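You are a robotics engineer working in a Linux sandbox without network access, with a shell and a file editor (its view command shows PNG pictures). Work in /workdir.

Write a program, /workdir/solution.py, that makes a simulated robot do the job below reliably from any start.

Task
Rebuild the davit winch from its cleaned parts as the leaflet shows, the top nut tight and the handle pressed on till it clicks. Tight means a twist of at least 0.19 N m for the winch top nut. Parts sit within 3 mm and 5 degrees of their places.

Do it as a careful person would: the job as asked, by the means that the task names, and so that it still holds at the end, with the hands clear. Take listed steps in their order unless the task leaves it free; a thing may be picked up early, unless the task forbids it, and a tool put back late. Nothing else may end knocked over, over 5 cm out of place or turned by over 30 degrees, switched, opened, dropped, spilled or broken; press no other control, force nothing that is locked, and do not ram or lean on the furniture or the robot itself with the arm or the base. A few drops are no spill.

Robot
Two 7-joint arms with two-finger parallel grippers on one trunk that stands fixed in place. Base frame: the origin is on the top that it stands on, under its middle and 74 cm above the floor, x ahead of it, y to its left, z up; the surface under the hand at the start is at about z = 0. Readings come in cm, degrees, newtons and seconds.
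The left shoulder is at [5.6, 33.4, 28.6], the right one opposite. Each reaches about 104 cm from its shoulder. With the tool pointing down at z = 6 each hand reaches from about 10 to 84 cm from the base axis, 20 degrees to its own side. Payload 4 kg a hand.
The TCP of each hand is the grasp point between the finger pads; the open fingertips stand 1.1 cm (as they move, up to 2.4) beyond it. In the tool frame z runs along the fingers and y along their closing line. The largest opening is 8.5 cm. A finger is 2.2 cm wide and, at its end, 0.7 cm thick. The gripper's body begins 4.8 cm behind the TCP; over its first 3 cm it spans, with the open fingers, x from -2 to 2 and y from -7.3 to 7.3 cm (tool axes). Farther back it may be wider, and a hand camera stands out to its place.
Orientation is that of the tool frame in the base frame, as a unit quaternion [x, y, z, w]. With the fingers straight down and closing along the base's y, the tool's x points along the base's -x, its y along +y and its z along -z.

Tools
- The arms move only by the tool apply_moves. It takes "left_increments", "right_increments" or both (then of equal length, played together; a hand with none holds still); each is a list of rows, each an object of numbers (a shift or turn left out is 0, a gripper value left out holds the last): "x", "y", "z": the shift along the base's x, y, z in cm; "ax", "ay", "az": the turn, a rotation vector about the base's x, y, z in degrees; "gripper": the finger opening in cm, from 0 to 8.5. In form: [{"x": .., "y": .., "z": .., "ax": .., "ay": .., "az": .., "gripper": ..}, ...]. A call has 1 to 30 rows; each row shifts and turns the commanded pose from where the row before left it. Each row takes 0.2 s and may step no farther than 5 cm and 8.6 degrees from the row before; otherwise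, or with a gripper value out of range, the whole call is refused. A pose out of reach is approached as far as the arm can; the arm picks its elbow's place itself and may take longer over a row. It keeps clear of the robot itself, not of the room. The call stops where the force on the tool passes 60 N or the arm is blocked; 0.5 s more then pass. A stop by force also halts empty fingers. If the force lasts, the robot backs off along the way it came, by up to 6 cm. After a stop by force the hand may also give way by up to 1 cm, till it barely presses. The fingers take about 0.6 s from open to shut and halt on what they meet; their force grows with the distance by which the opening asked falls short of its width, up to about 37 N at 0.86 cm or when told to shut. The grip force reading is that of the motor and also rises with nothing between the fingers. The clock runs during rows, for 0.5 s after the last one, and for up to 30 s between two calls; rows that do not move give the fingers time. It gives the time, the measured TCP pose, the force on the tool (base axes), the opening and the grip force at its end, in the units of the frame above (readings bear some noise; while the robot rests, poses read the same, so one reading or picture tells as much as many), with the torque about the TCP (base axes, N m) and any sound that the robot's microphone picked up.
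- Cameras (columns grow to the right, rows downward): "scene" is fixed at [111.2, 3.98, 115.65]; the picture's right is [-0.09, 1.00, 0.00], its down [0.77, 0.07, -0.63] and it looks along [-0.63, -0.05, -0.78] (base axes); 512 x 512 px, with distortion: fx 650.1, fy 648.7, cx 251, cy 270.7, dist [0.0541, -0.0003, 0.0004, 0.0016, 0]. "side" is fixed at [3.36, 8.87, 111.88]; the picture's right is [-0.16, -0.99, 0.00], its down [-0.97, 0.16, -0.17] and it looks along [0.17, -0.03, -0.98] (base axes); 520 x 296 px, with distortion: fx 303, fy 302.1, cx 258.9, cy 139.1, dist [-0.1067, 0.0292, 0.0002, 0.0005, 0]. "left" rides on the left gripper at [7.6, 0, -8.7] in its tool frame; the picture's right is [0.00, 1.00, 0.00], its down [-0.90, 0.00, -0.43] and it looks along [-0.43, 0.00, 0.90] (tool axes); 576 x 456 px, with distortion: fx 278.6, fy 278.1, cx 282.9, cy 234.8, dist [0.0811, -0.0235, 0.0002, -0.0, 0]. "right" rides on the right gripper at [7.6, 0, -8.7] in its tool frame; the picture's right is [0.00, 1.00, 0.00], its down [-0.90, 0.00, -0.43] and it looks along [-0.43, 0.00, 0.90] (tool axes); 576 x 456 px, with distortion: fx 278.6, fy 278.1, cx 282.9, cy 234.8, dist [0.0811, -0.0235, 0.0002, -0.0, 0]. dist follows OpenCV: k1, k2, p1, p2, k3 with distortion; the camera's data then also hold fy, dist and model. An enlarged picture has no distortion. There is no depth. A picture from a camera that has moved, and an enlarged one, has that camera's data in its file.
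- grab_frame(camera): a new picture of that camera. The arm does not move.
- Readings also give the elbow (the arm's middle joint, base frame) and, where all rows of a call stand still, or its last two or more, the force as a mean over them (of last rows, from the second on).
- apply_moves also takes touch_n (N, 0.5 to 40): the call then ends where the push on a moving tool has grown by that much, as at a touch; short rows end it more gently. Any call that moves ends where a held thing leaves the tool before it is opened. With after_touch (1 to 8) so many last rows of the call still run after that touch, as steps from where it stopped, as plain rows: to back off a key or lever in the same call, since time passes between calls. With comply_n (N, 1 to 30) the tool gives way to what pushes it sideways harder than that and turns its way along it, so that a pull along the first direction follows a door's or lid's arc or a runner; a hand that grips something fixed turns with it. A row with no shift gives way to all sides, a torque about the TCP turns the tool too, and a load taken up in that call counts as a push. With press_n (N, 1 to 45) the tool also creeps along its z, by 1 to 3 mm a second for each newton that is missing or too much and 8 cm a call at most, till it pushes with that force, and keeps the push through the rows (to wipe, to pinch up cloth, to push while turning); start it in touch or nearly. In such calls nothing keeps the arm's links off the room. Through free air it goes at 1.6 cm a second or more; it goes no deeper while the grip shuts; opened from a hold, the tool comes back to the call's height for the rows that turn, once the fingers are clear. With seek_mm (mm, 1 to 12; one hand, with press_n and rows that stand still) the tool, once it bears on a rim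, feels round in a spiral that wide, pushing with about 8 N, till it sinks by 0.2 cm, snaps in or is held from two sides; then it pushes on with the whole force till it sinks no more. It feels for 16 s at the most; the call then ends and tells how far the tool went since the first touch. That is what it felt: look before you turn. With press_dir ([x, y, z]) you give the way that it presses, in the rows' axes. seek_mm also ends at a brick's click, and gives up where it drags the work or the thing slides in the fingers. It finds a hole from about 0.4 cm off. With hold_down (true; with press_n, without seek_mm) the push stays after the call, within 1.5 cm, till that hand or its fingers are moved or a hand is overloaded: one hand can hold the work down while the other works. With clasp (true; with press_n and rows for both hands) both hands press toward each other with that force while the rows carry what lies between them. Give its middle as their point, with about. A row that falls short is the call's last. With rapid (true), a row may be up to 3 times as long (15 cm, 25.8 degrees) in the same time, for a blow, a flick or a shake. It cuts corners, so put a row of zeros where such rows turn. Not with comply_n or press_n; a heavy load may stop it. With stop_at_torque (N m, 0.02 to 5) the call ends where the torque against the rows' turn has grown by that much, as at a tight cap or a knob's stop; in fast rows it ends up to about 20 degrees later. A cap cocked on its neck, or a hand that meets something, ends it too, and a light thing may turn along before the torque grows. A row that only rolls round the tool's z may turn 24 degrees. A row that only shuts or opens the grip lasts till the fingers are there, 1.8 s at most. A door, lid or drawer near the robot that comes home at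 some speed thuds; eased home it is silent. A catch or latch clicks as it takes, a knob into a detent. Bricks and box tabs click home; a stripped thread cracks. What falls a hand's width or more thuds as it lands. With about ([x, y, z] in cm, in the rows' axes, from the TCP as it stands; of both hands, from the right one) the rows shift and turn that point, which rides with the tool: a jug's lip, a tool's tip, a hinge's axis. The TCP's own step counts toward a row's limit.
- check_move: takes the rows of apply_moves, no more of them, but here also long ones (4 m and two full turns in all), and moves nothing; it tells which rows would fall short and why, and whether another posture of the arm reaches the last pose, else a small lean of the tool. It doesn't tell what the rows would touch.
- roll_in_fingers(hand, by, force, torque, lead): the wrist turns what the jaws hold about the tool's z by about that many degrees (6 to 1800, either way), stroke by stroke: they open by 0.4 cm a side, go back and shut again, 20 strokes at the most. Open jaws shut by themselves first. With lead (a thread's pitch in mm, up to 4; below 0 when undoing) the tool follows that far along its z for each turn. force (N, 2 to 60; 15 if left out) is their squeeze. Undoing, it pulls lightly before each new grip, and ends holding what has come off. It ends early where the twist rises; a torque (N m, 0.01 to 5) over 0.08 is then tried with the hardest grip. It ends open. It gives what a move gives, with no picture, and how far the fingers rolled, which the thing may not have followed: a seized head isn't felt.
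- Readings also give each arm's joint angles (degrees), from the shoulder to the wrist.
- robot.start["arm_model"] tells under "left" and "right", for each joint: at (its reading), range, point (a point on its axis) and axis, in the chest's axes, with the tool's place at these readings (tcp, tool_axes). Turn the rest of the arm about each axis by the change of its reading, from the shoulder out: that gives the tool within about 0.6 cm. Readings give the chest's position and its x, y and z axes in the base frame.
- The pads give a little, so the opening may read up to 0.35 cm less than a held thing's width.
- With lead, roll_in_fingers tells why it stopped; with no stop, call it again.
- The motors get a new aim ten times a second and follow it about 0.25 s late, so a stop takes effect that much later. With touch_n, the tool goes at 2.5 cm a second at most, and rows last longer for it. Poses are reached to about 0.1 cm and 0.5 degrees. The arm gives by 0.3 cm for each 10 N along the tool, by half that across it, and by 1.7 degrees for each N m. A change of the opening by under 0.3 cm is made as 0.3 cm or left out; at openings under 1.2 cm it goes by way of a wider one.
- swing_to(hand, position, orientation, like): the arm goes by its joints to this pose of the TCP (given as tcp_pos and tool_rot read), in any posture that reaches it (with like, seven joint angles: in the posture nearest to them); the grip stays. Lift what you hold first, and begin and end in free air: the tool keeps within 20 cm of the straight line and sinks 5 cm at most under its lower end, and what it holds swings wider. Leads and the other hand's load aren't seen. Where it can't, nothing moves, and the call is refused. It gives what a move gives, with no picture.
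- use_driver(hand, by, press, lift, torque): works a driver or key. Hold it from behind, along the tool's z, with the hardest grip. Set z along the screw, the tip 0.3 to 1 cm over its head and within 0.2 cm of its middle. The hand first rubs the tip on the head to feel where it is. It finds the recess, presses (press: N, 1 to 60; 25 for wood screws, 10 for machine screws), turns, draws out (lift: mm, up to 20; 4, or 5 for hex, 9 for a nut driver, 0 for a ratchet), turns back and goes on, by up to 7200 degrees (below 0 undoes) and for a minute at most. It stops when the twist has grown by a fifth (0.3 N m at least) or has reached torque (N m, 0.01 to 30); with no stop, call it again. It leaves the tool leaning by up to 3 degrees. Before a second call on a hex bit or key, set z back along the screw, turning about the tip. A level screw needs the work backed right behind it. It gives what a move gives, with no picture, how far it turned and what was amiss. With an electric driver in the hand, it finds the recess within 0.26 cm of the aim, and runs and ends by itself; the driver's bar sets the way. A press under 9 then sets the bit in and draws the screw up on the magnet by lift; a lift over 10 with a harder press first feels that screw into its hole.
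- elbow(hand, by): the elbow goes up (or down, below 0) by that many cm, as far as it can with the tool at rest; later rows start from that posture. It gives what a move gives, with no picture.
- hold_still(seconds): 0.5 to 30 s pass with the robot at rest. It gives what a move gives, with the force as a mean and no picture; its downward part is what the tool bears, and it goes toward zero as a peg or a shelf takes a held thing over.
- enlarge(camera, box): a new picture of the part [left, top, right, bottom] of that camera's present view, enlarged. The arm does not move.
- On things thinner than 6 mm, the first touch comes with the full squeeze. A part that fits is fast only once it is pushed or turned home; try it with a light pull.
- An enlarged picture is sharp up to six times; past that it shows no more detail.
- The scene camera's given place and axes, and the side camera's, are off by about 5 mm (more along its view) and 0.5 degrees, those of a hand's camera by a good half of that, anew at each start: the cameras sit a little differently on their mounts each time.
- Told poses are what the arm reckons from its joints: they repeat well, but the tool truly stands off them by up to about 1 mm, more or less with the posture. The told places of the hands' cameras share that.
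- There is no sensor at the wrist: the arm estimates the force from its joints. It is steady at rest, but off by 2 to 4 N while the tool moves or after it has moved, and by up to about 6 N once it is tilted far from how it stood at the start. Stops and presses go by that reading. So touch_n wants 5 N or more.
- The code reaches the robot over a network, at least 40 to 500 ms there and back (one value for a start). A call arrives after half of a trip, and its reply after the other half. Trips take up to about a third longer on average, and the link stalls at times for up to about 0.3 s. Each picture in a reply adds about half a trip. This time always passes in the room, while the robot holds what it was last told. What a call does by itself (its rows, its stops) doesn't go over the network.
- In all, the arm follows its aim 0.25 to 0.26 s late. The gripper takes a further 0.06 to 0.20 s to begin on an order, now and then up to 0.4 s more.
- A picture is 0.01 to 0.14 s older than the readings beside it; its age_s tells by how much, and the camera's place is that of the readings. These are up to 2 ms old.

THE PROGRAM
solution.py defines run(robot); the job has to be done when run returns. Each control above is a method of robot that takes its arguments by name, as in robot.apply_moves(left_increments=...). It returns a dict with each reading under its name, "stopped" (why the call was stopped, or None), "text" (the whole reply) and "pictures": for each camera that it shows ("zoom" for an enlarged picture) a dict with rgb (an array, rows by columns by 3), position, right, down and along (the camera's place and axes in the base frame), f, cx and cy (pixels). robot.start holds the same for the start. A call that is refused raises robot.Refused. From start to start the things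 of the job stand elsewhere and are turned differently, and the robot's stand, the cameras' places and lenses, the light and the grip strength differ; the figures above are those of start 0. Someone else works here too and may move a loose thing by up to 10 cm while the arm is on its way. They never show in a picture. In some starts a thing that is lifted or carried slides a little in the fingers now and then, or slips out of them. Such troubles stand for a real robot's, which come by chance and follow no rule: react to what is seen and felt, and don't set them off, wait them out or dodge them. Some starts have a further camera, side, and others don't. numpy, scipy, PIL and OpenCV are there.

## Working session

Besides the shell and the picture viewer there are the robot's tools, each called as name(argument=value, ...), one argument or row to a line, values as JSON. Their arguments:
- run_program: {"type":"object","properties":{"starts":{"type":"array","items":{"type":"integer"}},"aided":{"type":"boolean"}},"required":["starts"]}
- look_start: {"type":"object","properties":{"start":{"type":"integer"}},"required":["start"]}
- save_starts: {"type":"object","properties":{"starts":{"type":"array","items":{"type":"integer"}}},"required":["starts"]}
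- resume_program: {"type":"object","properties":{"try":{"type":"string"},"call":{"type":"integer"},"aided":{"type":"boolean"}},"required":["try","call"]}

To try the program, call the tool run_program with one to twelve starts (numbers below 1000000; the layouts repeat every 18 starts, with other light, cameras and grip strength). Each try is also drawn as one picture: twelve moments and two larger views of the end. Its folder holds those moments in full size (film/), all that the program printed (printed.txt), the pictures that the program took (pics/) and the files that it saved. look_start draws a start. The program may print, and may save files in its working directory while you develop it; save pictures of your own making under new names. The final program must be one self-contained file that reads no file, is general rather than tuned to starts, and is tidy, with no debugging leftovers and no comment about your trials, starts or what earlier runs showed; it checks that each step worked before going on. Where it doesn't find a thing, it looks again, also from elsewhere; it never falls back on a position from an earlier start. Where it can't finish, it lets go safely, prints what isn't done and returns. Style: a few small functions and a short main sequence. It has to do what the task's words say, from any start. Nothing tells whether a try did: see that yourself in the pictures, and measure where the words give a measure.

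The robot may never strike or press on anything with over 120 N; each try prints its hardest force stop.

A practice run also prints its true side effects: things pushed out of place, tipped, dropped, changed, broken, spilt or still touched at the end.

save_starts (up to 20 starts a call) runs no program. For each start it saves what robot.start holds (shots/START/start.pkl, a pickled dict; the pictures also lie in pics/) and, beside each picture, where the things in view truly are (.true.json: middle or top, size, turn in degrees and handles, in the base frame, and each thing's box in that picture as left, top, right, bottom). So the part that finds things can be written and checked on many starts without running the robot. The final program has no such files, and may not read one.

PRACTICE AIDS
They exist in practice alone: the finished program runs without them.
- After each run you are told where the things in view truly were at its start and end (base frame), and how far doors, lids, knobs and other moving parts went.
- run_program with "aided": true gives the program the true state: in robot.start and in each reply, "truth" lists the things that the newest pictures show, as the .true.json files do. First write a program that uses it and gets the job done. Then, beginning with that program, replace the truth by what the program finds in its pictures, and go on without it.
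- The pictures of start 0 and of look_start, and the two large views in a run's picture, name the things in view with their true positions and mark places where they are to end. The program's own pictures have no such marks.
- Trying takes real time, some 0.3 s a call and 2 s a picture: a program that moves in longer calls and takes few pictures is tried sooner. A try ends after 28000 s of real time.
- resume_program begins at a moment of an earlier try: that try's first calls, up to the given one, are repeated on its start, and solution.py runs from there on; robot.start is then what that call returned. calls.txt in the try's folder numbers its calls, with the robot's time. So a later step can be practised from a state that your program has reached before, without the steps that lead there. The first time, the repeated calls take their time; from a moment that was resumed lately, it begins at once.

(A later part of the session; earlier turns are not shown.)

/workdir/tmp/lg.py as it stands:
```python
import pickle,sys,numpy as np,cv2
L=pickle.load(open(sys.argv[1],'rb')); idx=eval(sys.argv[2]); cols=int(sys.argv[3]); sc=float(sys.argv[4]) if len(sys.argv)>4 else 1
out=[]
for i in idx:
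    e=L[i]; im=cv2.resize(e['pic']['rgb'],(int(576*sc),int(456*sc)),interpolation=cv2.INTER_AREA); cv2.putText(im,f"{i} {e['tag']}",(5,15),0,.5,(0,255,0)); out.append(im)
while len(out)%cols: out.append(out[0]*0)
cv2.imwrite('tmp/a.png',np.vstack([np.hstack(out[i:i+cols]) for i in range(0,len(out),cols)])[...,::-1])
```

View /workdir/tmp/b.png

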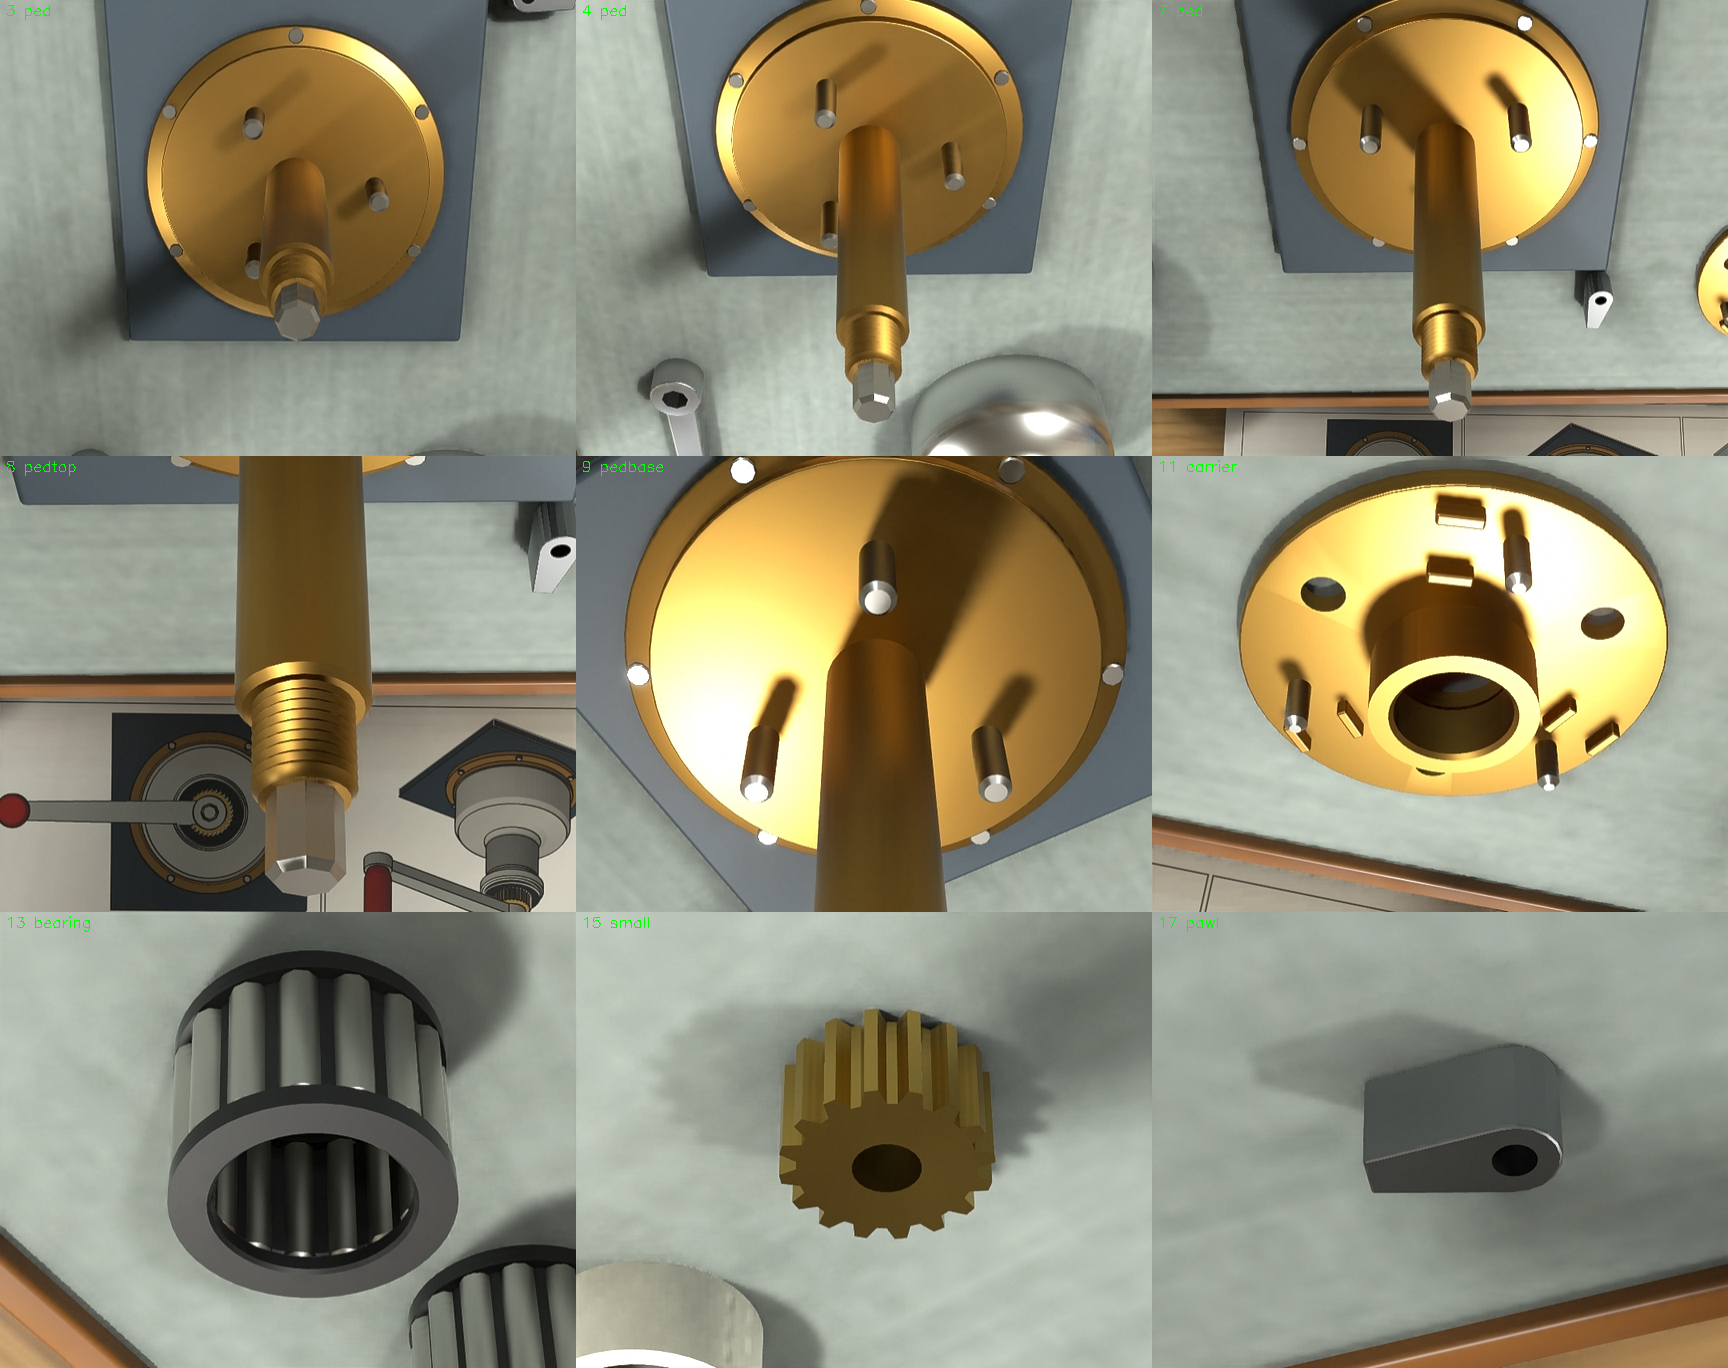

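View /workdir/tmp/a.png

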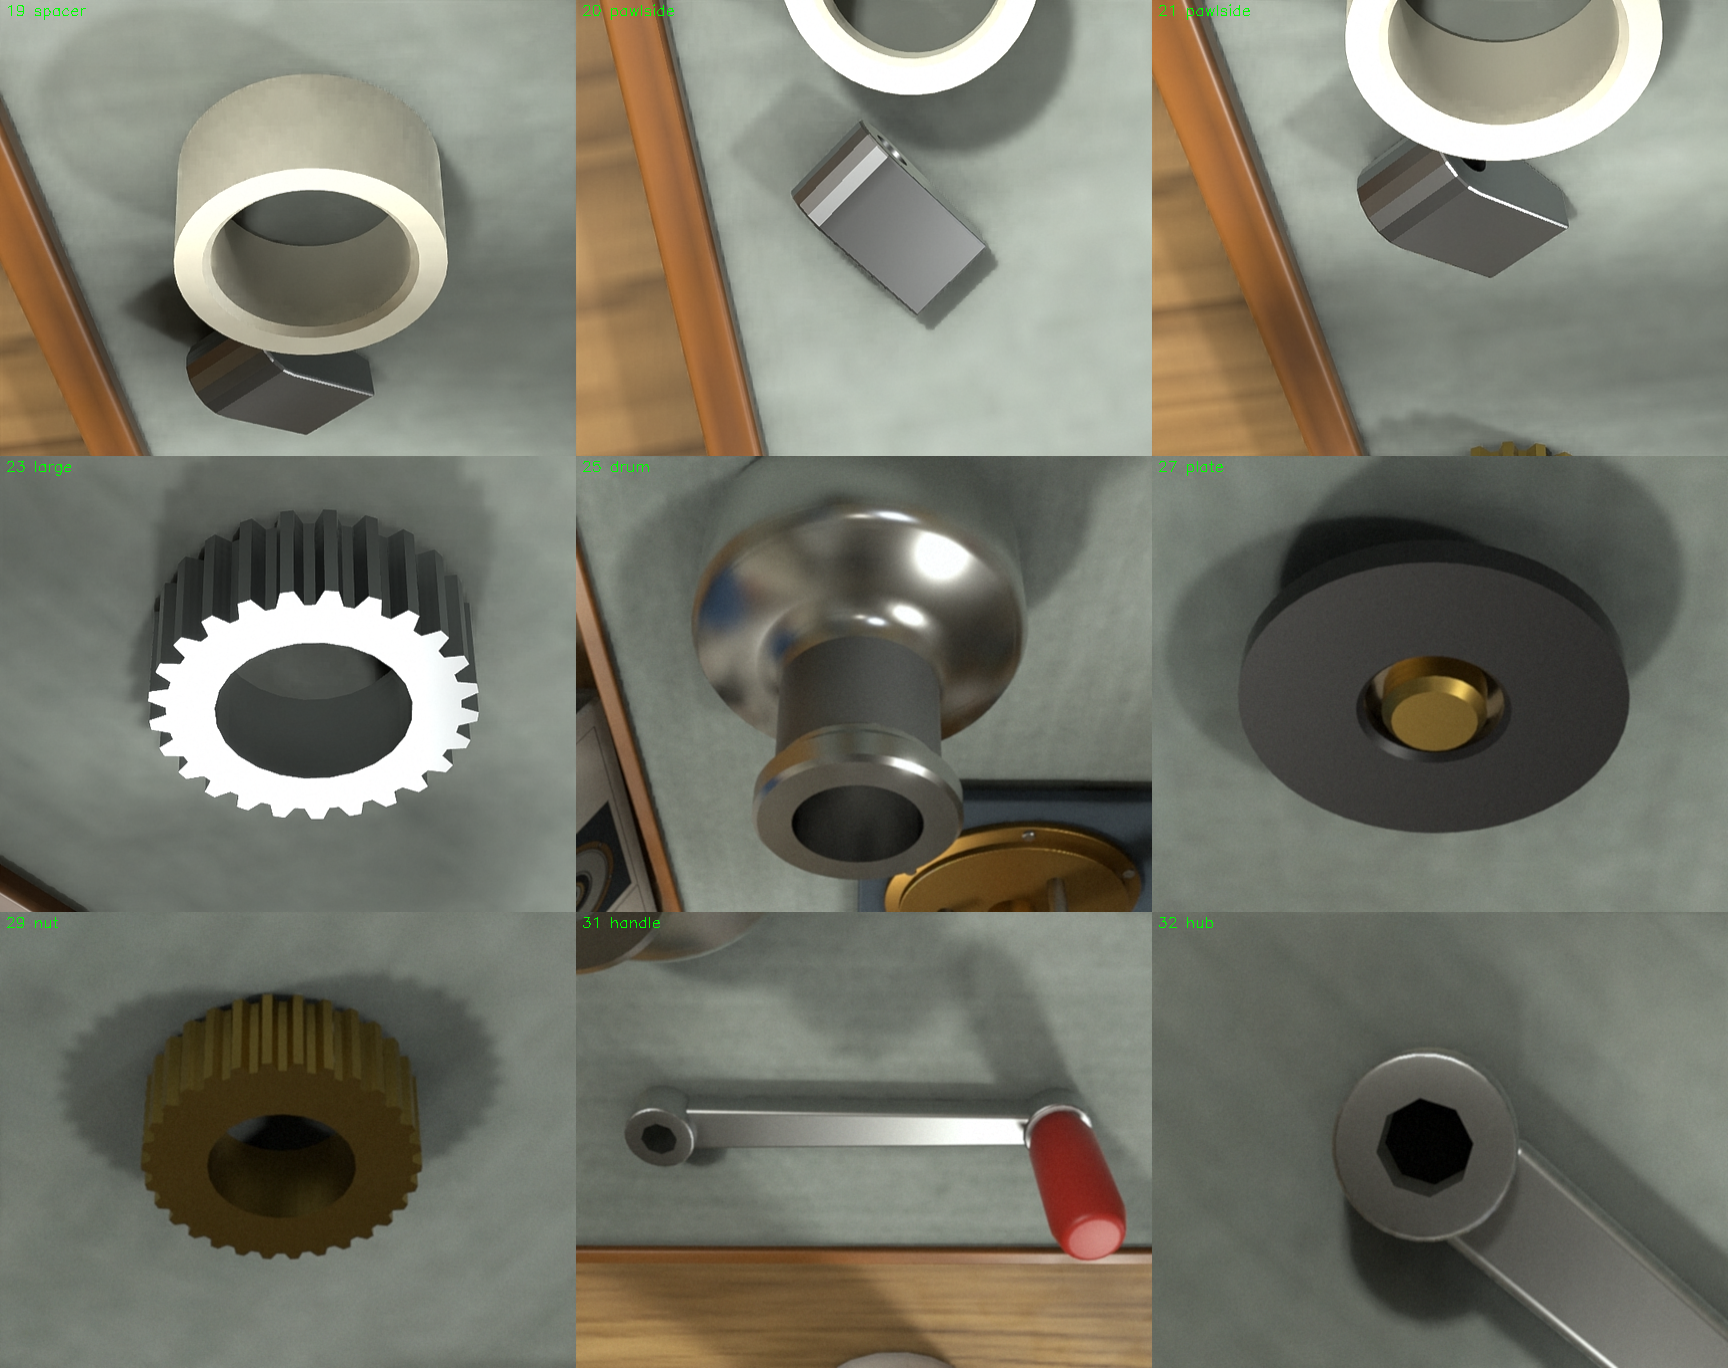

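```bash
cd /workdir; cat > dev/meas.py <<'E'
# development tool: hand-eye check and part dimensions from several views
import numpy as np, cv2, pickle
from scipy.spatial.transform import Rotation as R
from scipy.optimize import least_squares
class Cam:
    def __init__(s,e,cal=np.zeros(6)):
        p=e['pic']; s.e=e; s.img=p['rgb'].astype(np.float32); s.f=p['f']; s.c=np.array([p['cx'],p['cy']])
        M=np.array([p['right'],p['down'],p['along']]); u,_,v=np.linalg.svd(M); s.rot0=u@v; s.pos0=np.array(p['position'],float); s.set(cal)
    def set(s,cal):
        s.rot=R.from_rotvec(cal[3:]).as_matrix()@s.rot0; s.pos=s.pos0+cal[:3]@s.rot0
    def proj(s,P):
        v=(P-s.pos)@s.rot.T; return v[...,:2]/v[...,2:]*s.f+s.c
    def ray(s,uv): 
        d=np.r_[(np.array(uv)-s.c)/s.f,1]@s.rot; return d/np.linalg.norm(d)
    def onz(s,uv,z):
        d=s.ray(uv); return s.pos+d*(z-s.pos[2])/d[2]
def tri(cams,uvs):
    A=np.zeros((3,3));b=np.zeros(3)
    for c,uv in zip(cams,uvs):
        d=c.ray(uv); M=np.eye(3)-np.outer(d,d); A+=M; b+=M@c.pos
    return np.linalg.solve(A,b)
def profile(cam,P,T,w,step=.5):
    uv=cam.proj(P); t=cam.proj(P+.01*T)-uv; t/=np.linalg.norm(t,axis=1)[:,None]+1e-9; n=t[:,::-1]*[1,-1]
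    o=np.arange(-w-1,w+1.01,step); xy=(uv[:,None]+o[None,:,None]*n[:,None]).astype(np.float32)
    im=cv2.GaussianBlur(cam.img,(0,0),.8)
    v=sum(cv2.remap(im,(xy+k*t[:,None]).astype(np.float32),None,cv2.INTER_LINEAR,borderMode=cv2.BORDER_REPLICATE) for k in(-1.5,0,1.5))/3
    k=int(1/step); g=np.linalg.norm(v[:,2*k:]-v[:,:-2*k],axis=2)
    ins=(uv>2).all(1)&(uv<np.array(cam.img.shape[1::-1])-3).all(1)
    return uv,n,o[k:-k],g*ins[:,None]
def match(cam,P,T,sig):
    uv,n,o,g=profile(cam,P,T,int(3*sig+3))
    pk=(g[:,1:-1]>g[:,:-2])&(g[:,1:-1]>=g[:,2:]); gg=g[:,1:-1]; den=g[:,:-2]-2*gg+g[:,2:]
    off=o[1:-1]+.5*np.where(pk,.5*(g[:,:-2]-g[:,2:])/np.minimum(den,-1e-6),0)
    s=pk*gg**2/(gg**2+12**2)*np.exp(-.5*(off/sig)**2); i=s.argmax(1); a=np.arange(len(i))
    return uv+n*off[a,i][:,None],n,s[a,i]
def circle(c,z,r,n=60):
    a=np.linspace(0,2*np.pi,n,endpoint=False)
    return np.c_[c[0]+r*np.cos(a),c[1]+r*np.sin(a),np.full(n,z)],np.c_[-np.sin(a),np.cos(a),0*a]
def seg(a,b,n=12):
    a,b=np.array(a,float),np.array(b,float); t=(np.arange(n)+.5)/n
    return a+t[:,None]*(b-a),np.tile((b-a)/np.linalg.norm(b-a),(n,1))
def sil(c,z0,z1,r,eye,n=15):
    d=eye[:2]-c; a=np.arctan2(d[1],d[0]); b=np.arccos(min(.999,r/np.linalg.norm(d)))
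    return [seg([c[0]+r*np.cos(a+s*b),c[1]+r*np.sin(a+s*b),z0],[c[0]+r*np.cos(a+s*b),c[1]+r*np.sin(a+s*b),z1],n) for s in(1,-1)]
def cat(L): return np.vstack([l[0] for l in L]),np.vstack([l[1] for l in L])
def visible(P,eye,cyl):
    d=eye-P; d/=np.linalg.norm(d,axis=1)[:,None]; Q=P[:,None]+d[:,None]*np.geomspace(.04,20,60)[None,:,None]
    hid=np.zeros(len(P),bool)
    for c,z0,z1,r,ri in cyl:
        q=np.linalg.norm(Q[...,:2]-c,axis=2); hid|=((q<r-.01)&(q>ri+.01*(ri>0)-1e-9)&(Q[...,2]>z0+.005)&(Q[...,2]<z1-.005)).any(1)
    return ~hid
def solve(cams,model,par,free,sigs,cal=None,freecal=False,views=None,prior=None):
    "model(par,eye)->(edges,cylinders); views: per-view 6-vector corrections"
    cal=np.zeros(6) if cal is None else cal.copy(); par=dict(par)
    V=np.zeros((len(cams),6)) if views is None else views
    for sig in sigs:
        M=[]
        for c,v in zip(cams,V):
            c.set(cal+v); E,cyl=model(par,c.pos); P,T=cat(E); q,n,w=match(c,P,T,sig); M.append((q,n,np.sqrt(w*visible(P,c.pos,cyl))))
        def unpack(x):
            p=dict(par); p.update(zip(free,x)); k=len(free); cc=cal; vv=V
            if freecal: cc=x[k:k+6]; k+=6
            if views is not None: vv=x[k:].reshape(-1,6)
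            return p,cc,vv
        def res(x):
            p,cc,vv=unpack(x); out=[]
            for c,v,(q,n,w) in zip(cams,vv,M):
                c.set(cc+v); P,_=cat(model(p,c.pos)[0]); out.append(((c.proj(P)-q)*n).sum(1)*w)
            if views is not None: out.append((vv*prior).ravel())
            return np.concatenate(out)
        x=np.r_[[par[k] for k in free],cal if freecal else [],V.ravel() if views is not None else []]
        r=least_squares(res,x,loss='soft_l1',f_scale=max(.3,sig/4),max_nfev=5,x_scale='jac'); par,cal,V=unpack(r.x); res(r.x)
    W=np.concatenate([m[2] for m in M]); rr=res(r.x)[:len(W)]
    print('rms px',round(float(np.sqrt((rr**2).sum()/(W**2).sum())),2),'support',round(float((W**2).mean()),2))
    return par,cal,V
def draw(cams,model,par,out='tmp/a.png',cols=3,sc=1):
    ims=[]
    for c in cams:
        im=cv2.resize(c.img.astype(np.uint8),None,fx=sc,fy=sc); E,cyl=model(par,c.pos); P,T=cat(E)
        for u in c.proj(P[visible(P,c.pos,cyl)]): cv2.circle(im,tuple(np.int32(((u+.5)*sc-.5)*16)),12,(0,255,255),-1,cv2.LINE_AA,4)
        ims.append(cv2.copyMakeBorder(im,0,max(0,int(458*sc)-im.shape[0]),0,max(0,int(578*sc)-im.shape[1]),0)[:int(458*sc),:int(578*sc)])
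    while len(ims)%cols: ims.append(ims[0]*0)
    cv2.imwrite(out,np.vstack([np.hstack(ims[i:i+cols]) for i in range(0,len(ims),cols)])[...,::-1])
def show(par): print({k:round(float(v),3) for k,v in par.items()})
def hough(cams,c,rs,zs,out,sc=4):
    "edge strength of circles and outlines about a vertical axis"
    H=np.zeros((len(zs),len(rs)))
    for cam in cams:
        im=cv2.GaussianBlur(cam.img,(0,0),.8); gx=cv2.Sobel(im,-1,1,0)/4; gy=cv2.Sobel(im,-1,0,1)/4
        a=np.linspace(0,2*np.pi,72,endpoint=False); U=np.c_[np.cos(a),np.sin(a),0*a]; T=np.c_[-np.sin(a),np.cos(a),0*a]
        for i,z in enumerate(zs):
            P=np.r_[c,z]+rs[:,None,None]*U; uv=cam.proj(P); t=cam.proj(P+.01*T)-uv; t/=np.linalg.norm(t,axis=2)[...,None]+1e-9
            uv=uv.astype(np.float32); g=np.linalg.norm(cv2.remap(gx,uv,None,1)*t[...,1:]-cv2.remap(gy,uv,None,1)*t[...,:1],axis=2)
            H[i]+=(g/(g+30)).mean(1)/len(cams)
    from scipy.ndimage import maximum_filter
    pk=np.argwhere((H==maximum_filter(H,7))); pk=sorted(pk,key=lambda p:-H[tuple(p)])[:out]
    print('  '.join(f"r{rs[j]:.2f} z{zs[i]:.2f} ({H[i,j]:.2f})" for i,j in pk))
E
cat > tmp/ped1.py <<'E'
import sys; sys.path.insert(0,'dev')
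from meas import *
L=pickle.load(open('runs/007_start0/log.pkl','rb'))
C=[Cam(e) for e in L]
# hand-picked points in views 3,4,7
print('bolt',tri([C[3],C[4]],[(296,36),(868-576,6)]), tri([C[3],C[4]],[(169,112),(736-576,80)]))
print('pin',tri([C[3],C[4]],[(254,128),(826-576,118)]), tri([C[3],C[4]],[(379,201),(955-576,181)]))
print('top',tri([C[3],C[4],C[7]],[(297,320),(874-576,408),(1450-1152,408)]))
print('deck',tri([C[3],C[4]],[(130,339),(707-576,274)]))
E
python3 tmp/ped1.py
```

```text
bolt [35.88362233 -2.68034637  2.73168384] [30.84816924 -5.64196708  2.65971136]
pin [34.33923159 -5.65810544  5.32116222] [39.17011756 -8.4588477   5.28619303]
top [35.89620183 -8.45649555 16.6381204 ]
deck [ 28.4737532  -16.01597861   1.86248911]
```

```bash
cd /workdir; cat > tmp/ped2.py <<'E'
import sys; sys.path.insert(0,'dev')
from meas import *
L=pickle.load(open('runs/007_start0/log.pkl','rb'))
C=[Cam(e) for e in L[:10]]
def model(p,eye):
    c=np.array([p['x'],p['y']]); yaw=np.radians(p['yaw']); at=lambda r,a: c+r*np.array([np.cos(yaw+np.radians(a)),np.sin(yaw+np.radians(a))])
    E=[circle(c,p['zf'],p['rf'],80),circle(c,p['zd'],p['rd'],80)]; cyl=[(c,1.2,p['zf'],p['rf'],0),(c,2,p['zd'],p['rd'],0),(c,2,p['zs'],p['rs'],0),(c,2,p['zt'],p['rt'],0),(c,2,p['zo'],.58,0)]
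    for k in range(6): E.append(circle(at(p['Rb'],90+60*k),p['zb'],p['rb'],12))
    for k in range(3):
        q=at(p['Rp'],120*k); E+=[circle(q,p['zp'],p['rp2'],14),circle(q,p['zp1'],p['rp'],14),circle(q,p['zd'],p['rp'],14)]+sil(q,p['zd'],p['zp1'],p['rp'],eye,6); cyl.append((q,2,p['zp1'],p['rp'],0))
    E+=sil(c,p['zd'],p['zs'],p['rs'],eye,30)+sil(c,p['zs']+.2,p['zt'],p['rt'],eye,8)+[circle(c,p['zd'],p['rs'],30),circle(c,p['zs'],p['rs'],30),circle(c,p['zt'],p['rt'],30)]
    for k in range(8):
        a,b=22.5+45*k,67.5+45*k
        E+=[seg(np.r_[at(p['ro2'],a),p['ztop']],np.r_[at(p['ro2'],b),p['ztop']],4),seg(np.r_[at(p['ro'],a),p['zo']],np.r_[at(p['ro'],b),p['zo']],4),seg(np.r_[at(p['ro'],a),p['zt']+.3],np.r_[at(p['ro'],a),p['zo']],4)]
    for k in range(4): E.append(seg(np.r_[at(p['hd']*2**.5,45+90*k),p['zk']],np.r_[at(p['hd']*2**.5,135+90*k),p['zk']],20))
    return E,cyl
par=dict(x=35.6,y=-8.6,yaw=0,zf=2.8,rf=6.2,zd=3.3,rd=5.5,zs=13.1,rs=1.2,zt=15.1,rt=.9,zo=16.85,Rb=5.85,zb=3.0,rb=.27,Rp=3.15,zp=5.6,zp1=5.45,rp=.35,rp2=.23,ro=.67,ro2=.55,ztop=17,hd=7.5,zk=2.1)
if __name__=='__main__':
  cal=np.array([0,0,-.3,0,0,0.])
  par,cal,_=solve(C,model,par,['x','y'],[10,7,5,4],cal,True); print(cal)
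  par,cal,_=solve(C,model,par,[k for k in par if k not in('ztop',)],[4,3,3,2,2],cal,True); show(par); print(cal[:3],np.degrees(cal[3:]))
  par,cal,V=solve(C,model,par,[k for k in par if k not in('ztop',)],[2,1.5,1.5,1,1],cal,True,np.zeros((10,6)),np.array([20]*3+[1000]*3)); show(par); print(cal[:3],np.degrees(cal[3:])); print(np.round(np.c_[V[:,:3],np.degrees(V[:,3:])],3))
  pickle.dump((par,cal),open('tmp/pedfit.pkl','wb'))
  draw([C[i] for i in (4,8,9)],model,par)
E
time python3 tmp/ped2.py
```

```text
rms px 1.81 support 0.58
[-0.16406899 -0.10986661 -0.39413036  0.00957811  0.00516425 -0.00576286]
rms px 0.75 support 0.61
{'x': 35.563, 'y': -8.671, 'yaw': 0.08, 'zf': 2.551, 'rf': 6.166, 'zd': 3.137, 'rd': 5.458, 'zs': 13.483, 'rs': 1.194, 'zt': 15.241, 'rt': 0.899, 'zo': 16.806, 'Rb': 5.857, 'zb': 2.784, 'rb': 0.262, 'Rp': 3.253, 'zp': 5.464, 'zp1': 5.292, 'rp': 0.394, 'rp2': 0.271, 'ro': 0.675, 'ro2': 0.533, 'ztop': 17.0, 'hd': 7.486, 'zk': 2.037}
[-0.40592784  0.05763083 -0.23987772] [ 0.23388483 -0.05579201 -0.28156652]
rms px 0.45 support 0.56
{'x': 35.589, 'y': -8.629, 'yaw': -0.089, 'zf': 2.57, 'rf': 6.166, 'zd': 3.168, 'rd': 5.455, 'zs': 13.526, 'rs': 1.196, 'zt': 15.288, 'rt': 0.897, 'zo': 16.845, 'Rb': 5.865, 'zb': 2.825, 'rb': 0.255, 'Rp': 3.256, 'zp': 5.474, 'zp1': 5.319, 'rp': 0.397, 'rp2': 0.268, 'ro': 0.686, 'ro2': 0.527, 'ztop': 17.0, 'hd': 7.508, 'zk': 2.04}
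[-0.35347839  0.08388577 -0.2727958 ] [ 0.25051925  0.04858017 -0.39078297]
[[-0.021 -0.029  0.001  0.045 -0.136 -0.031]
 [ 0.026 -0.043  0.016  0.053  0.087  0.034]
 [-0.008  0.002 -0.015 -0.075  0.048  0.051]
 [ 0.003  0.007 -0.023 -0.079 -0.037 -0.015]
 [ 0.006  0.007  0.003 -0.096 -0.011  0.001]
 [-0.015  0.015 -0.012 -0.143  0.027  0.001]
 [-0.012  0.     0.005 -0.    -0.004  0.003]
 [ 0.015 -0.001  0.028  0.032 -0.055 -0.05 ]
 [ 0.01   0.025  0.004  0.004  0.    -0.01 ]
 [-0.001 -0.012 -0.004  0.053  0.028  0.029]]
real	1m16.023s
user	1m22.761s
sys	0m0.432s
```

View /workdir/tmp/a.png

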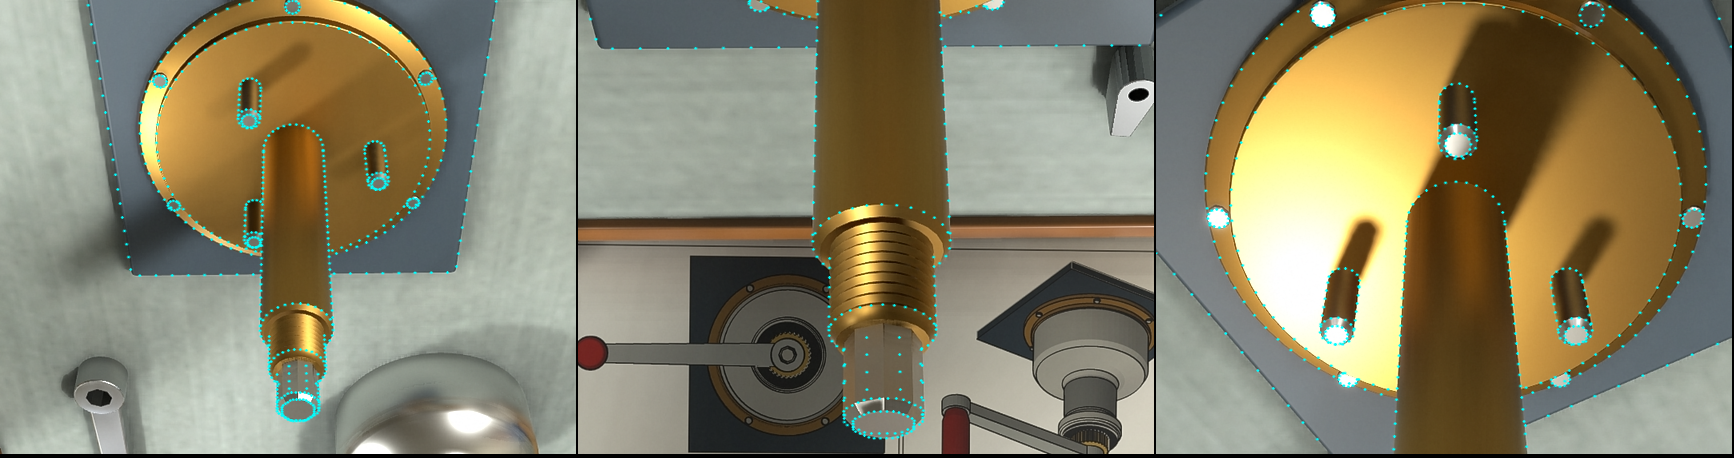

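```bash
cd /workdir; cat > tmp/parts1.py <<'E'
import sys; sys.path.insert(0,'dev')
from meas import *
L=pickle.load(open('runs/007_start0/log.pkl','rb'))
par0,cal=pickle.load(open('tmp/pedfit.pkl','rb'))
def ring(p,eye):
    c=np.array([p['x'],p['y']])
    E=[circle(c,p['zt'],p['ro']),circle(c,p['zt'],p['rc']),circle(c,p['zt']-(p['rc']-p['ri']),p['ri']),circle(c,p['zb'],p['ro'])]+sil(c,p['zb'],p['zt'],p['ro'],eye)
    return E,[(c,p['zb'],p['zt'],p['ro'],p['ri']+.05)]
def gear(n):
  def m(p,eye):
    c=np.array([p['x'],p['y']]); E=[circle(c,p['zt'],p['ri'])]
    pts=[]
    for k in range(n):
        for r,f in((p['rr'],-p['wr']),(p['ro'],-p['wt']),(p['ro'],p['wt']),(p['rr'],p['wr'])):
            a=(k+f+p['ph'])*2*np.pi/n; pts.append([c[0]+r*np.cos(a),c[1]+r*np.sin(a),p['zt']])
    P=np.array(pts); Q=np.roll(P,-1,0); T=(Q-P)/np.linalg.norm(Q-P,axis=1)[:,None]
    return E+[((P+Q)/2,T)],[]
  return m
def cams(i,c): return [Cam(L[i],c),Cam(L[i+1],c)]
for name,i,x,y,zt,ro,ri in [('bearing',12,46.6,18.6,3.8,1.75,1.25),('spacer',18,33.3,27.1,2.8,1.7,1.25)]:
    C=cams(i,cal); p=dict(x=x,y=y,zt=zt,zb=1.2,ro=ro,ri=ri,rc=ri+.1)
    p,_,_=solve(C,ring,p,['x','y'],[12,8,5],cal); p,_,V=solve(C,ring,p,list(p),[4,3,2,1.5,1],cal,False,np.zeros((2,6)),np.array([20]*3+[1000]*3)); print(name); show(p)
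for name,i,x,y,zt,ro,ri,n,c in [('small',14,35,21.1,2.6,1.27,.43,16,cal),('large',22,25.6,5.4,2.6,1.95,1.23,26,cal),('nut',28,36,-40.6,2.4,1.7,.9,30,cal*0)]:
    C=cams(i,c); p=dict(x=x,y=y,zt=zt,ri=ri,ro=ro-.08)
    m=lambda p,eye:([circle((p['x'],p['y']),p['zt'],p['ri']),circle((p['x'],p['y']),p['zt'],p['ro'],20)],[])
    p,_,_=solve(C,m,p,['x','y','zt'],[25,18,12,8,5],c); p,_,V=solve(C,m,p,list(p),[5,4,3,2,1],c,False,np.zeros((2,6)),np.array([20]*3+[1000]*3))
    C[0].set(c+V[0]); a=np.linspace(0,2*np.pi,720,endpoint=False); uv=C[0].proj(np.c_[p['x']+(ro-.06)*np.cos(a),p['y']+(ro-.06)*np.sin(a),a*0+p['zt']]).astype(np.float32)
    F=np.fft.rfft(cv2.remap(C[0].img,uv[None],None,1)[0].sum(1)); n=10+abs(F[10:45]).argmax(); print(name,'teeth',n)
    best=None
    for ph in (0,.25,.5,.75):
        q=dict(p,ro=ro,rr=ro-(.2 if name!='nut' else .08),wr=.3,wt=.17,ph=ph)
        sc=sum(match(cc,*cat(gear(n)(q,0)[0]),2.5)[2].mean() for cc in C)
        if best is None or sc>best[0]: best=(sc,q)
    q,_,V=solve(C,gear(n),best[1],list(q),[3,3,2,2,1.5,1],c,False,V,np.array([20]*3+[1000]*3)); show(q)
E
time python3 tmp/parts1.py 2>&1 | grep -v Warn; python3 tmp/lg.py runs/007_start0/log.pkl "[10,16,24,26,30,33]" 3
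```

```text
rms px 2.58 support 0.58
rms px 0.33 support 0.62
bearing
{'x': 46.631, 'y': 18.594, 'zt': 3.817, 'zb': 1.218, 'ro': 1.759, 'ri': 1.235, 'rc': 1.286}
rms px 1.05 support 0.74
rms px 0.22 support 0.73
spacer
{'x': 33.31, 'y': 27.085, 'zt': 2.821, 'zb': 1.225, 'ro': 1.685, 'ri': 1.234, 'rc': 1.336}
rms px 1.65 support 0.82
rms px 0.11 support 0.82
small teeth 16
rms px 0.27 support 0.56
{'x': 34.975, 'y': 21.079, 'zt': 2.623, 'ri': 0.432, 'ro': 1.27, 'rr': 1.07, 'wr': 0.3, 'wt': 0.17, 'ph': 0.5}
rms px 1.95 support 0.72
rms px 0.38 support 0.64
large teeth 25
rms px 0.53 support 0.35
{'x': 25.635, 'y': 5.39, 'zt': 2.659, 'ri': 1.222, 'ro': 1.95, 'rr': 1.75, 'wr': 0.3, 'wt': 0.17, 'ph': 0.5}
rms px 2.47 support 0.59
rms px 0.32 support 0.61
nut teeth 35
rms px 0.52 support 0.27
{'x': 36.146, 'y': -40.787, 'zt': 2.792, 'ri': 0.926, 'ro': 1.7, 'rr': 1.62, 'wr': 0.3, 'wt': 0.17, 'ph': 0.25}
real	0m3.216s
user	0m3.810s
sys	0m0.171s
```

View /workdir/tmp/a.png

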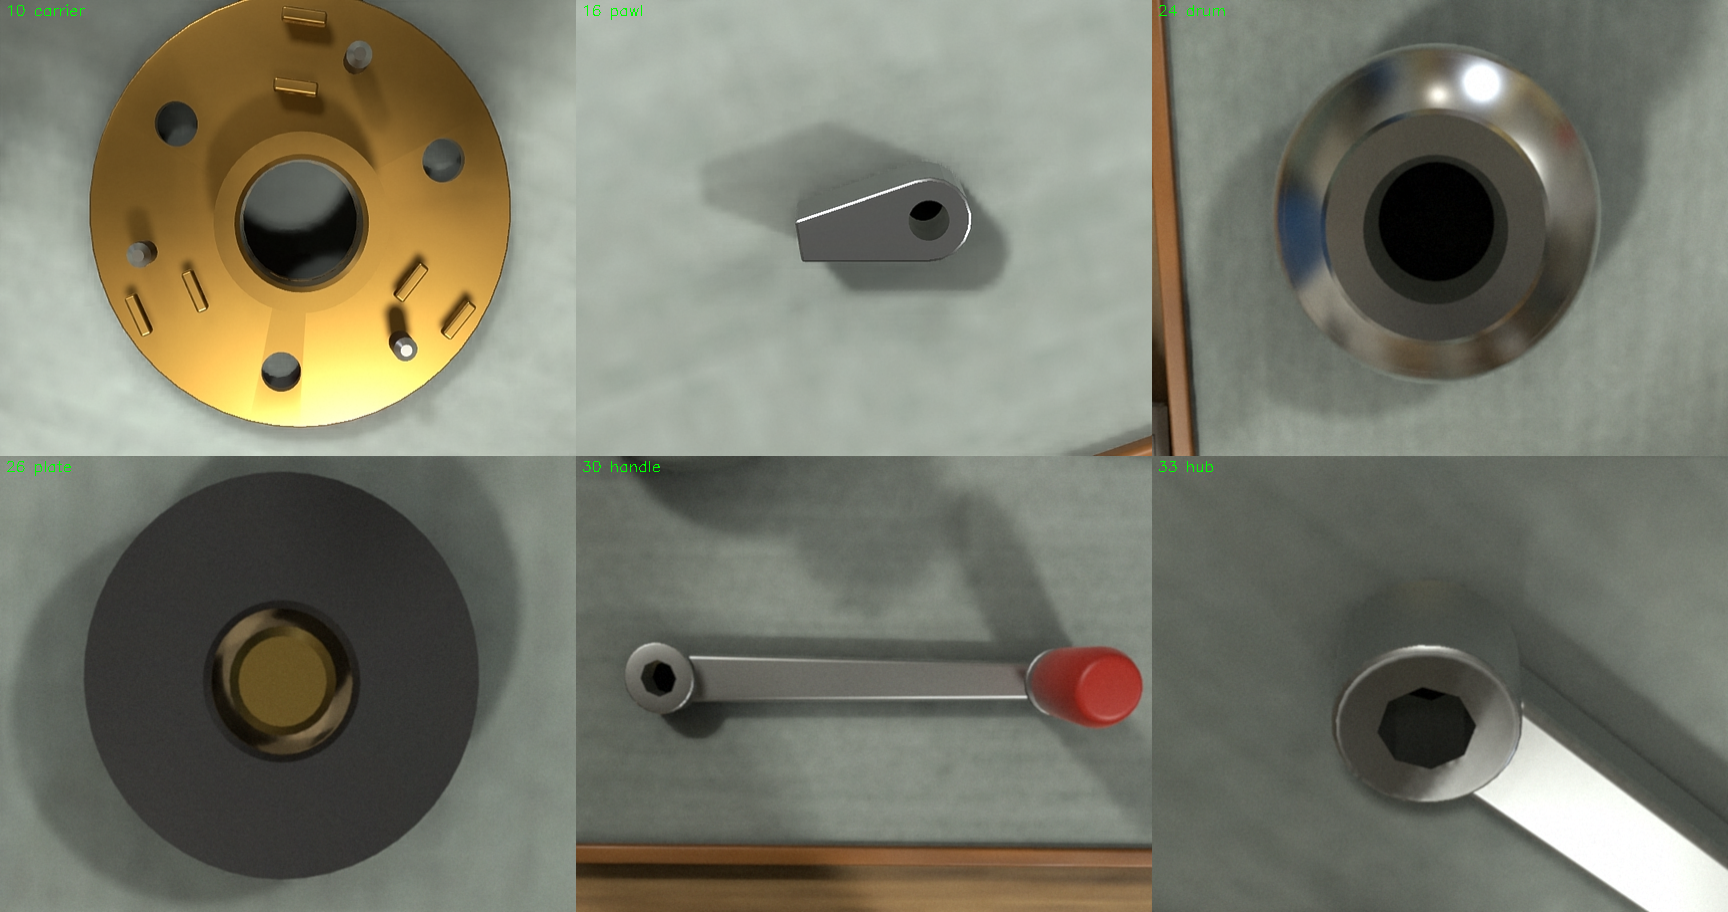

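```bash
cd /workdir; cat > tmp/parts2.py <<'E'
import sys; sys.path.insert(0,'dev')
from meas import *
L=pickle.load(open('runs/007_start0/log.pkl','rb'))
par0,cal=pickle.load(open('tmp/pedfit.pkl','rb'))
PR=np.array([20]*3+[1000]*3)
def cams(i,c): return [Cam(L[i],c),Cam(L[i+1],c)]
C=cams(10,cal)
def pol(P,c): d=P[:2]-c; return np.round([np.linalg.norm(d),np.degrees(np.arctan2(d[1],d[0])),P[2]],2)
c=np.array([44.12,7.9])
print('holes',[pol(C[0].onz(u,1.7),c) for u in [(176,124),(443,160),(281,371)]])
print('pins',[pol(C[0].onz(u,2.9),c) for u in [(359,53),(138,254),(406,350)]], pol(tri(C,[(359,53),(1517-1152,588-456)]),c))
print('ribs',[pol(C[0].onz(u,2.0),c) for u in [(283,14),(326,19),(275,85),(317,90)]])
def carrier(p,eye):
    c=np.array([p['x'],p['y']]); at=lambda r,a: c+r*np.array([np.cos(np.radians(p['yaw']+a)),np.sin(np.radians(p['yaw']+a))])
    E=[circle(c,p['zp'],p['ro'],80),circle(c,p['zh'],p['rh'],40),circle(c,p['zh'],p['rc'],40),circle(c,p['zh']-.1,p['ri'],40),circle(c,p['zp'],p['rh'],40)]+sil(c,p['zp'],p['zh'],p['rh'],eye,8)
    cyl=[(c,1.2,p['zp'],p['ro'],1.3),(c,1.2,p['zh'],p['rh'],1.33)]
    for k in range(3):
        E.append(circle(at(p['Rh'],120*k),p['zp'],p['r1'],20)); q=at(p['Rp'],120*k+p['ap'])
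        E+=[circle(q,p['zq'],p['r3'],12),circle(q,p['zq1'],p['r2'],12),circle(q,p['zp'],p['r2'],12)]+sil(q,p['zp'],p['zq1'],p['r2'],eye,5); cyl.append((q,1.2,p['zq1'],p['r2'],0))
        a=np.radians(p['yaw']+120*k+p['ap']+p['ad']); u=np.array([np.cos(a),np.sin(a)]); v=np.array([-u[1],u[0]])
        for s in (1,-1):
            K=[np.r_[q+u*p[x]+v*(s*p[y]+p['v']),p['zr']] for x,y in (('u0','v0'),('u1','v0'),('u1','v1'),('u0','v1'))]
            E+=[seg(K[i],K[(i+1)%4],5 if i%2==0 else 2) for i in range(4)]
    return E,cyl
h=pol(C[0].onz((281,371),1.7),c); q=C[0].onz((359,53),2.9); pq=pol(q,c)
r=[C[0].onz(u,2.0) for u in [(283,14),(326,19),(275,85),(317,90)]]
d=(r[0]-r[1]+r[2]-r[3])[:2]; d/=np.linalg.norm(d); n=np.array([-d[1],d[0]])
print([np.round([(x-q)[:2]@d,(x-q)[:2]@n],2) for x in r], np.degrees(np.arctan2(d[1],d[0]))-pq[1])
p=dict(x=44.12,y=7.9,yaw=h[1],zp=1.7,ro=4.5,zh=3.1,rh=1.7,rc=1.33,ri=1.23,Rh=3.25,r1=.43,Rp=pq[0],ap=(pq[1]-h[1])%120,zq=2.9,zq1=2.78,r2=.25,r3=.13,ad=(np.degrees(np.arctan2(d[1],d[0]))-pq[1])%360,u0=.7,u1=1.6,v0=.6,v1=.85,v=0,zr=2.0)
p,_,V=solve(C,carrier,p,['x','y','yaw','zp','zq','zq1','zh'],[8,6,4],cal)
p,_,V=solve(C,carrier,p,list(p),[4,3,3,2,1.5,1,1],cal,False,np.zeros((2,6)),PR); show(p)
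draw(C,carrier,p,'tmp/c1.png',2)
# pawl
C=cams(16,cal); o=C[0].onz((929-576,220),2.6); nose=C[0].onz((800-576,241),2.6)
def pawl(p,eye):
    c=np.array([p['x'],p['y']]); a=np.radians(p['yaw']); u=np.array([np.cos(a),np.sin(a)]); v=np.array([-u[1],u[0]])
    K=[c+u*p['l']+v*p['w']]+[c+p['r']*(u*np.cos(t)+v*np.sin(t)) for t in np.radians(np.linspace(80,280,15))]+[c+u*p['l']-v*p['w']]
    E=[seg(np.r_[K[i],p['z']],np.r_[K[(i+1)%17],p['z']],14 if i in(0,15) else 6 if i==16 else 2) for i in range(17)]
    return E+[circle(c,p['z'],p['ri'],24)],[]
p=dict(x=o[0],y=o[1],z=2.6,yaw=np.degrees(np.arctan2(*(nose-o)[1::-1])),l=1.8,w=.28,r=.58,ri=.28)
p,_,V=solve(C,pawl,p,list(p),[8,6,4,3,2,1.5,1],cal,False,np.zeros((2,6)),PR); show(p); draw(C,pawl,p,'tmp/c2.png',2)
# teeth from the top views
for i,x,y,z,cc in ((14,34.975,21.079,2.62,cal),(22,25.635,5.39,2.63,cal),(28,36.146,-40.787,2.79,cal*0)):
    c=Cam(L[i],cc); p,_,_=solve([c],lambda p,e:([circle((p['x'],p['y']),z,p['r'])],[]),dict(x=x,y=y,r={14:.43,22:1.23,28:.93}[i]),['x','y','r'],[6,3,1],cc)
    a=np.linspace(0,2*np.pi,720,endpoint=False); out=[]
    for r in np.arange(.95,2.1,.025):
        uv=c.proj(np.c_[p['x']+r*np.cos(a),p['y']+r*np.sin(a),a*0+z]).astype(np.float32); F=abs(np.fft.rfft(cv2.remap(c.img,uv[None],None,1)[0].sum(1)))[10:45]/720
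        if F.max()>2.5: out.append(f"{r:.2f}:{F.argmax()+10}/{F.max():.0f}")
    print(i,round(p['r'],3),' '.join(out))
cv2.imwrite('tmp/a.png',np.vstack([cv2.imread('tmp/c1.png'),cv2.imread('tmp/c2.png')]))
E
time python3 tmp/parts2.py 2>&1 | grep -v Warn
```

```text
holes [array([   3.28, -108.07,    1.7 ]), array([  3.23, 132.6 ,   1.7 ]), array([ 3.23, 11.39,  1.7 ])]
pins [array([   3.39, -179.2 ,    2.9 ]), array([  3.38, -60.94,   2.9 ]), array([ 3.34, 59.76,  2.9 ])] [   3.4  -179.32    2.85]
ribs [array([   4.07, -155.27,    2.  ]), array([   3.99, -167.5 ,    2.  ]), array([   2.78, -149.29,    2.  ]), array([   2.65, -167.26,    2.  ])]
[array([ 1.54, -0.67]), array([ 0.68, -0.67]), array([1.56, 0.67]), array([0.71, 0.67])] 102.27064517676443
rms px 1.48 support 0.75
rms px 0.36 support 0.75
{'x': 44.159, 'y': 7.908, 'yaw': 11.899, 'zp': 1.568, 'ro': 4.48, 'zh': 3.025, 'rh': 1.761, 'rc': 1.34, 'ri': 1.241, 'Rh': 3.268, 'r1': 0.441, 'Rp': 3.392, 'ap': 48.041, 'zq': 2.775, 'zq1': 2.619, 'r2': 0.249, 'r3': 0.12, 'ad': 102.313, 'u0': 0.745, 'u1': 1.567, 'v0': 0.59, 'v1': 0.75, 'v': -0.006, 'zr': 1.954}
rms px 0.38 support 0.87
{'x': 23.436, 'y': 17.286, 'z': 2.557, 'yaw': 79.071, 'l': 1.851, 'w': 0.275, 'r': 0.57, 'ri': 0.283}
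rms px 0.1 support 0.98
14 0.432 1.12:16/16 1.15:16/29 1.18:16/28 1.20:16/23 1.23:16/14 1.25:15/8 1.28:15/7 1.30:14/6 1.33:18/8 1.35:11/3 1.40:13/4 1.43:13/4 1.45:11/4 1.48:11/5 1.50:11/5 1.53:11/4 1.55:11/3 1.58:16/3 1.60:16/3 1.68:11/3 1.70:11/3 1.73:21/4 1.75:21/4 1.78:21/4 1.80:26/4 1.83:26/5 1.85:26/5 1.88:26/5 1.90:26/5 1.93:26/6 1.95:27/6 1.98:27/6 2.00:27/5 2.03:27/5 2.05:27/4 2.08:27/3
rms px 0.67 support 0.51
22 1.184 0.95:10/5 0.97:10/4 1.00:12/4 1.02:12/5 1.05:12/5 1.08:12/6 1.10:12/6 1.12:12/4 1.15:12/5 1.18:12/5 1.20:24/3 1.23:11/3 1.80:24/6 1.83:24/10 1.85:25/14 1.88:25/18 1.90:25/16 1.93:25/11 1.95:24/8 1.98:24/7 2.00:27/6 2.03:27/5 2.05:21/4 2.08:12/3
rms px 0.93 support 0.11
28 0.909 0.95:12/3 0.97:11/4 1.50:26/3 1.53:25/3 1.58:28/3 1.60:28/3 1.80:32/3 1.83:33/6 1.85:33/7 1.88:33/7 1.90:33/6 1.93:10/5 1.95:10/5 1.98:10/4 2.00:14/3 2.03:12/4 2.05:12/4 2.08:12/4
real	0m7.150s
user	0m9.831s
sys	0m0.131s
```

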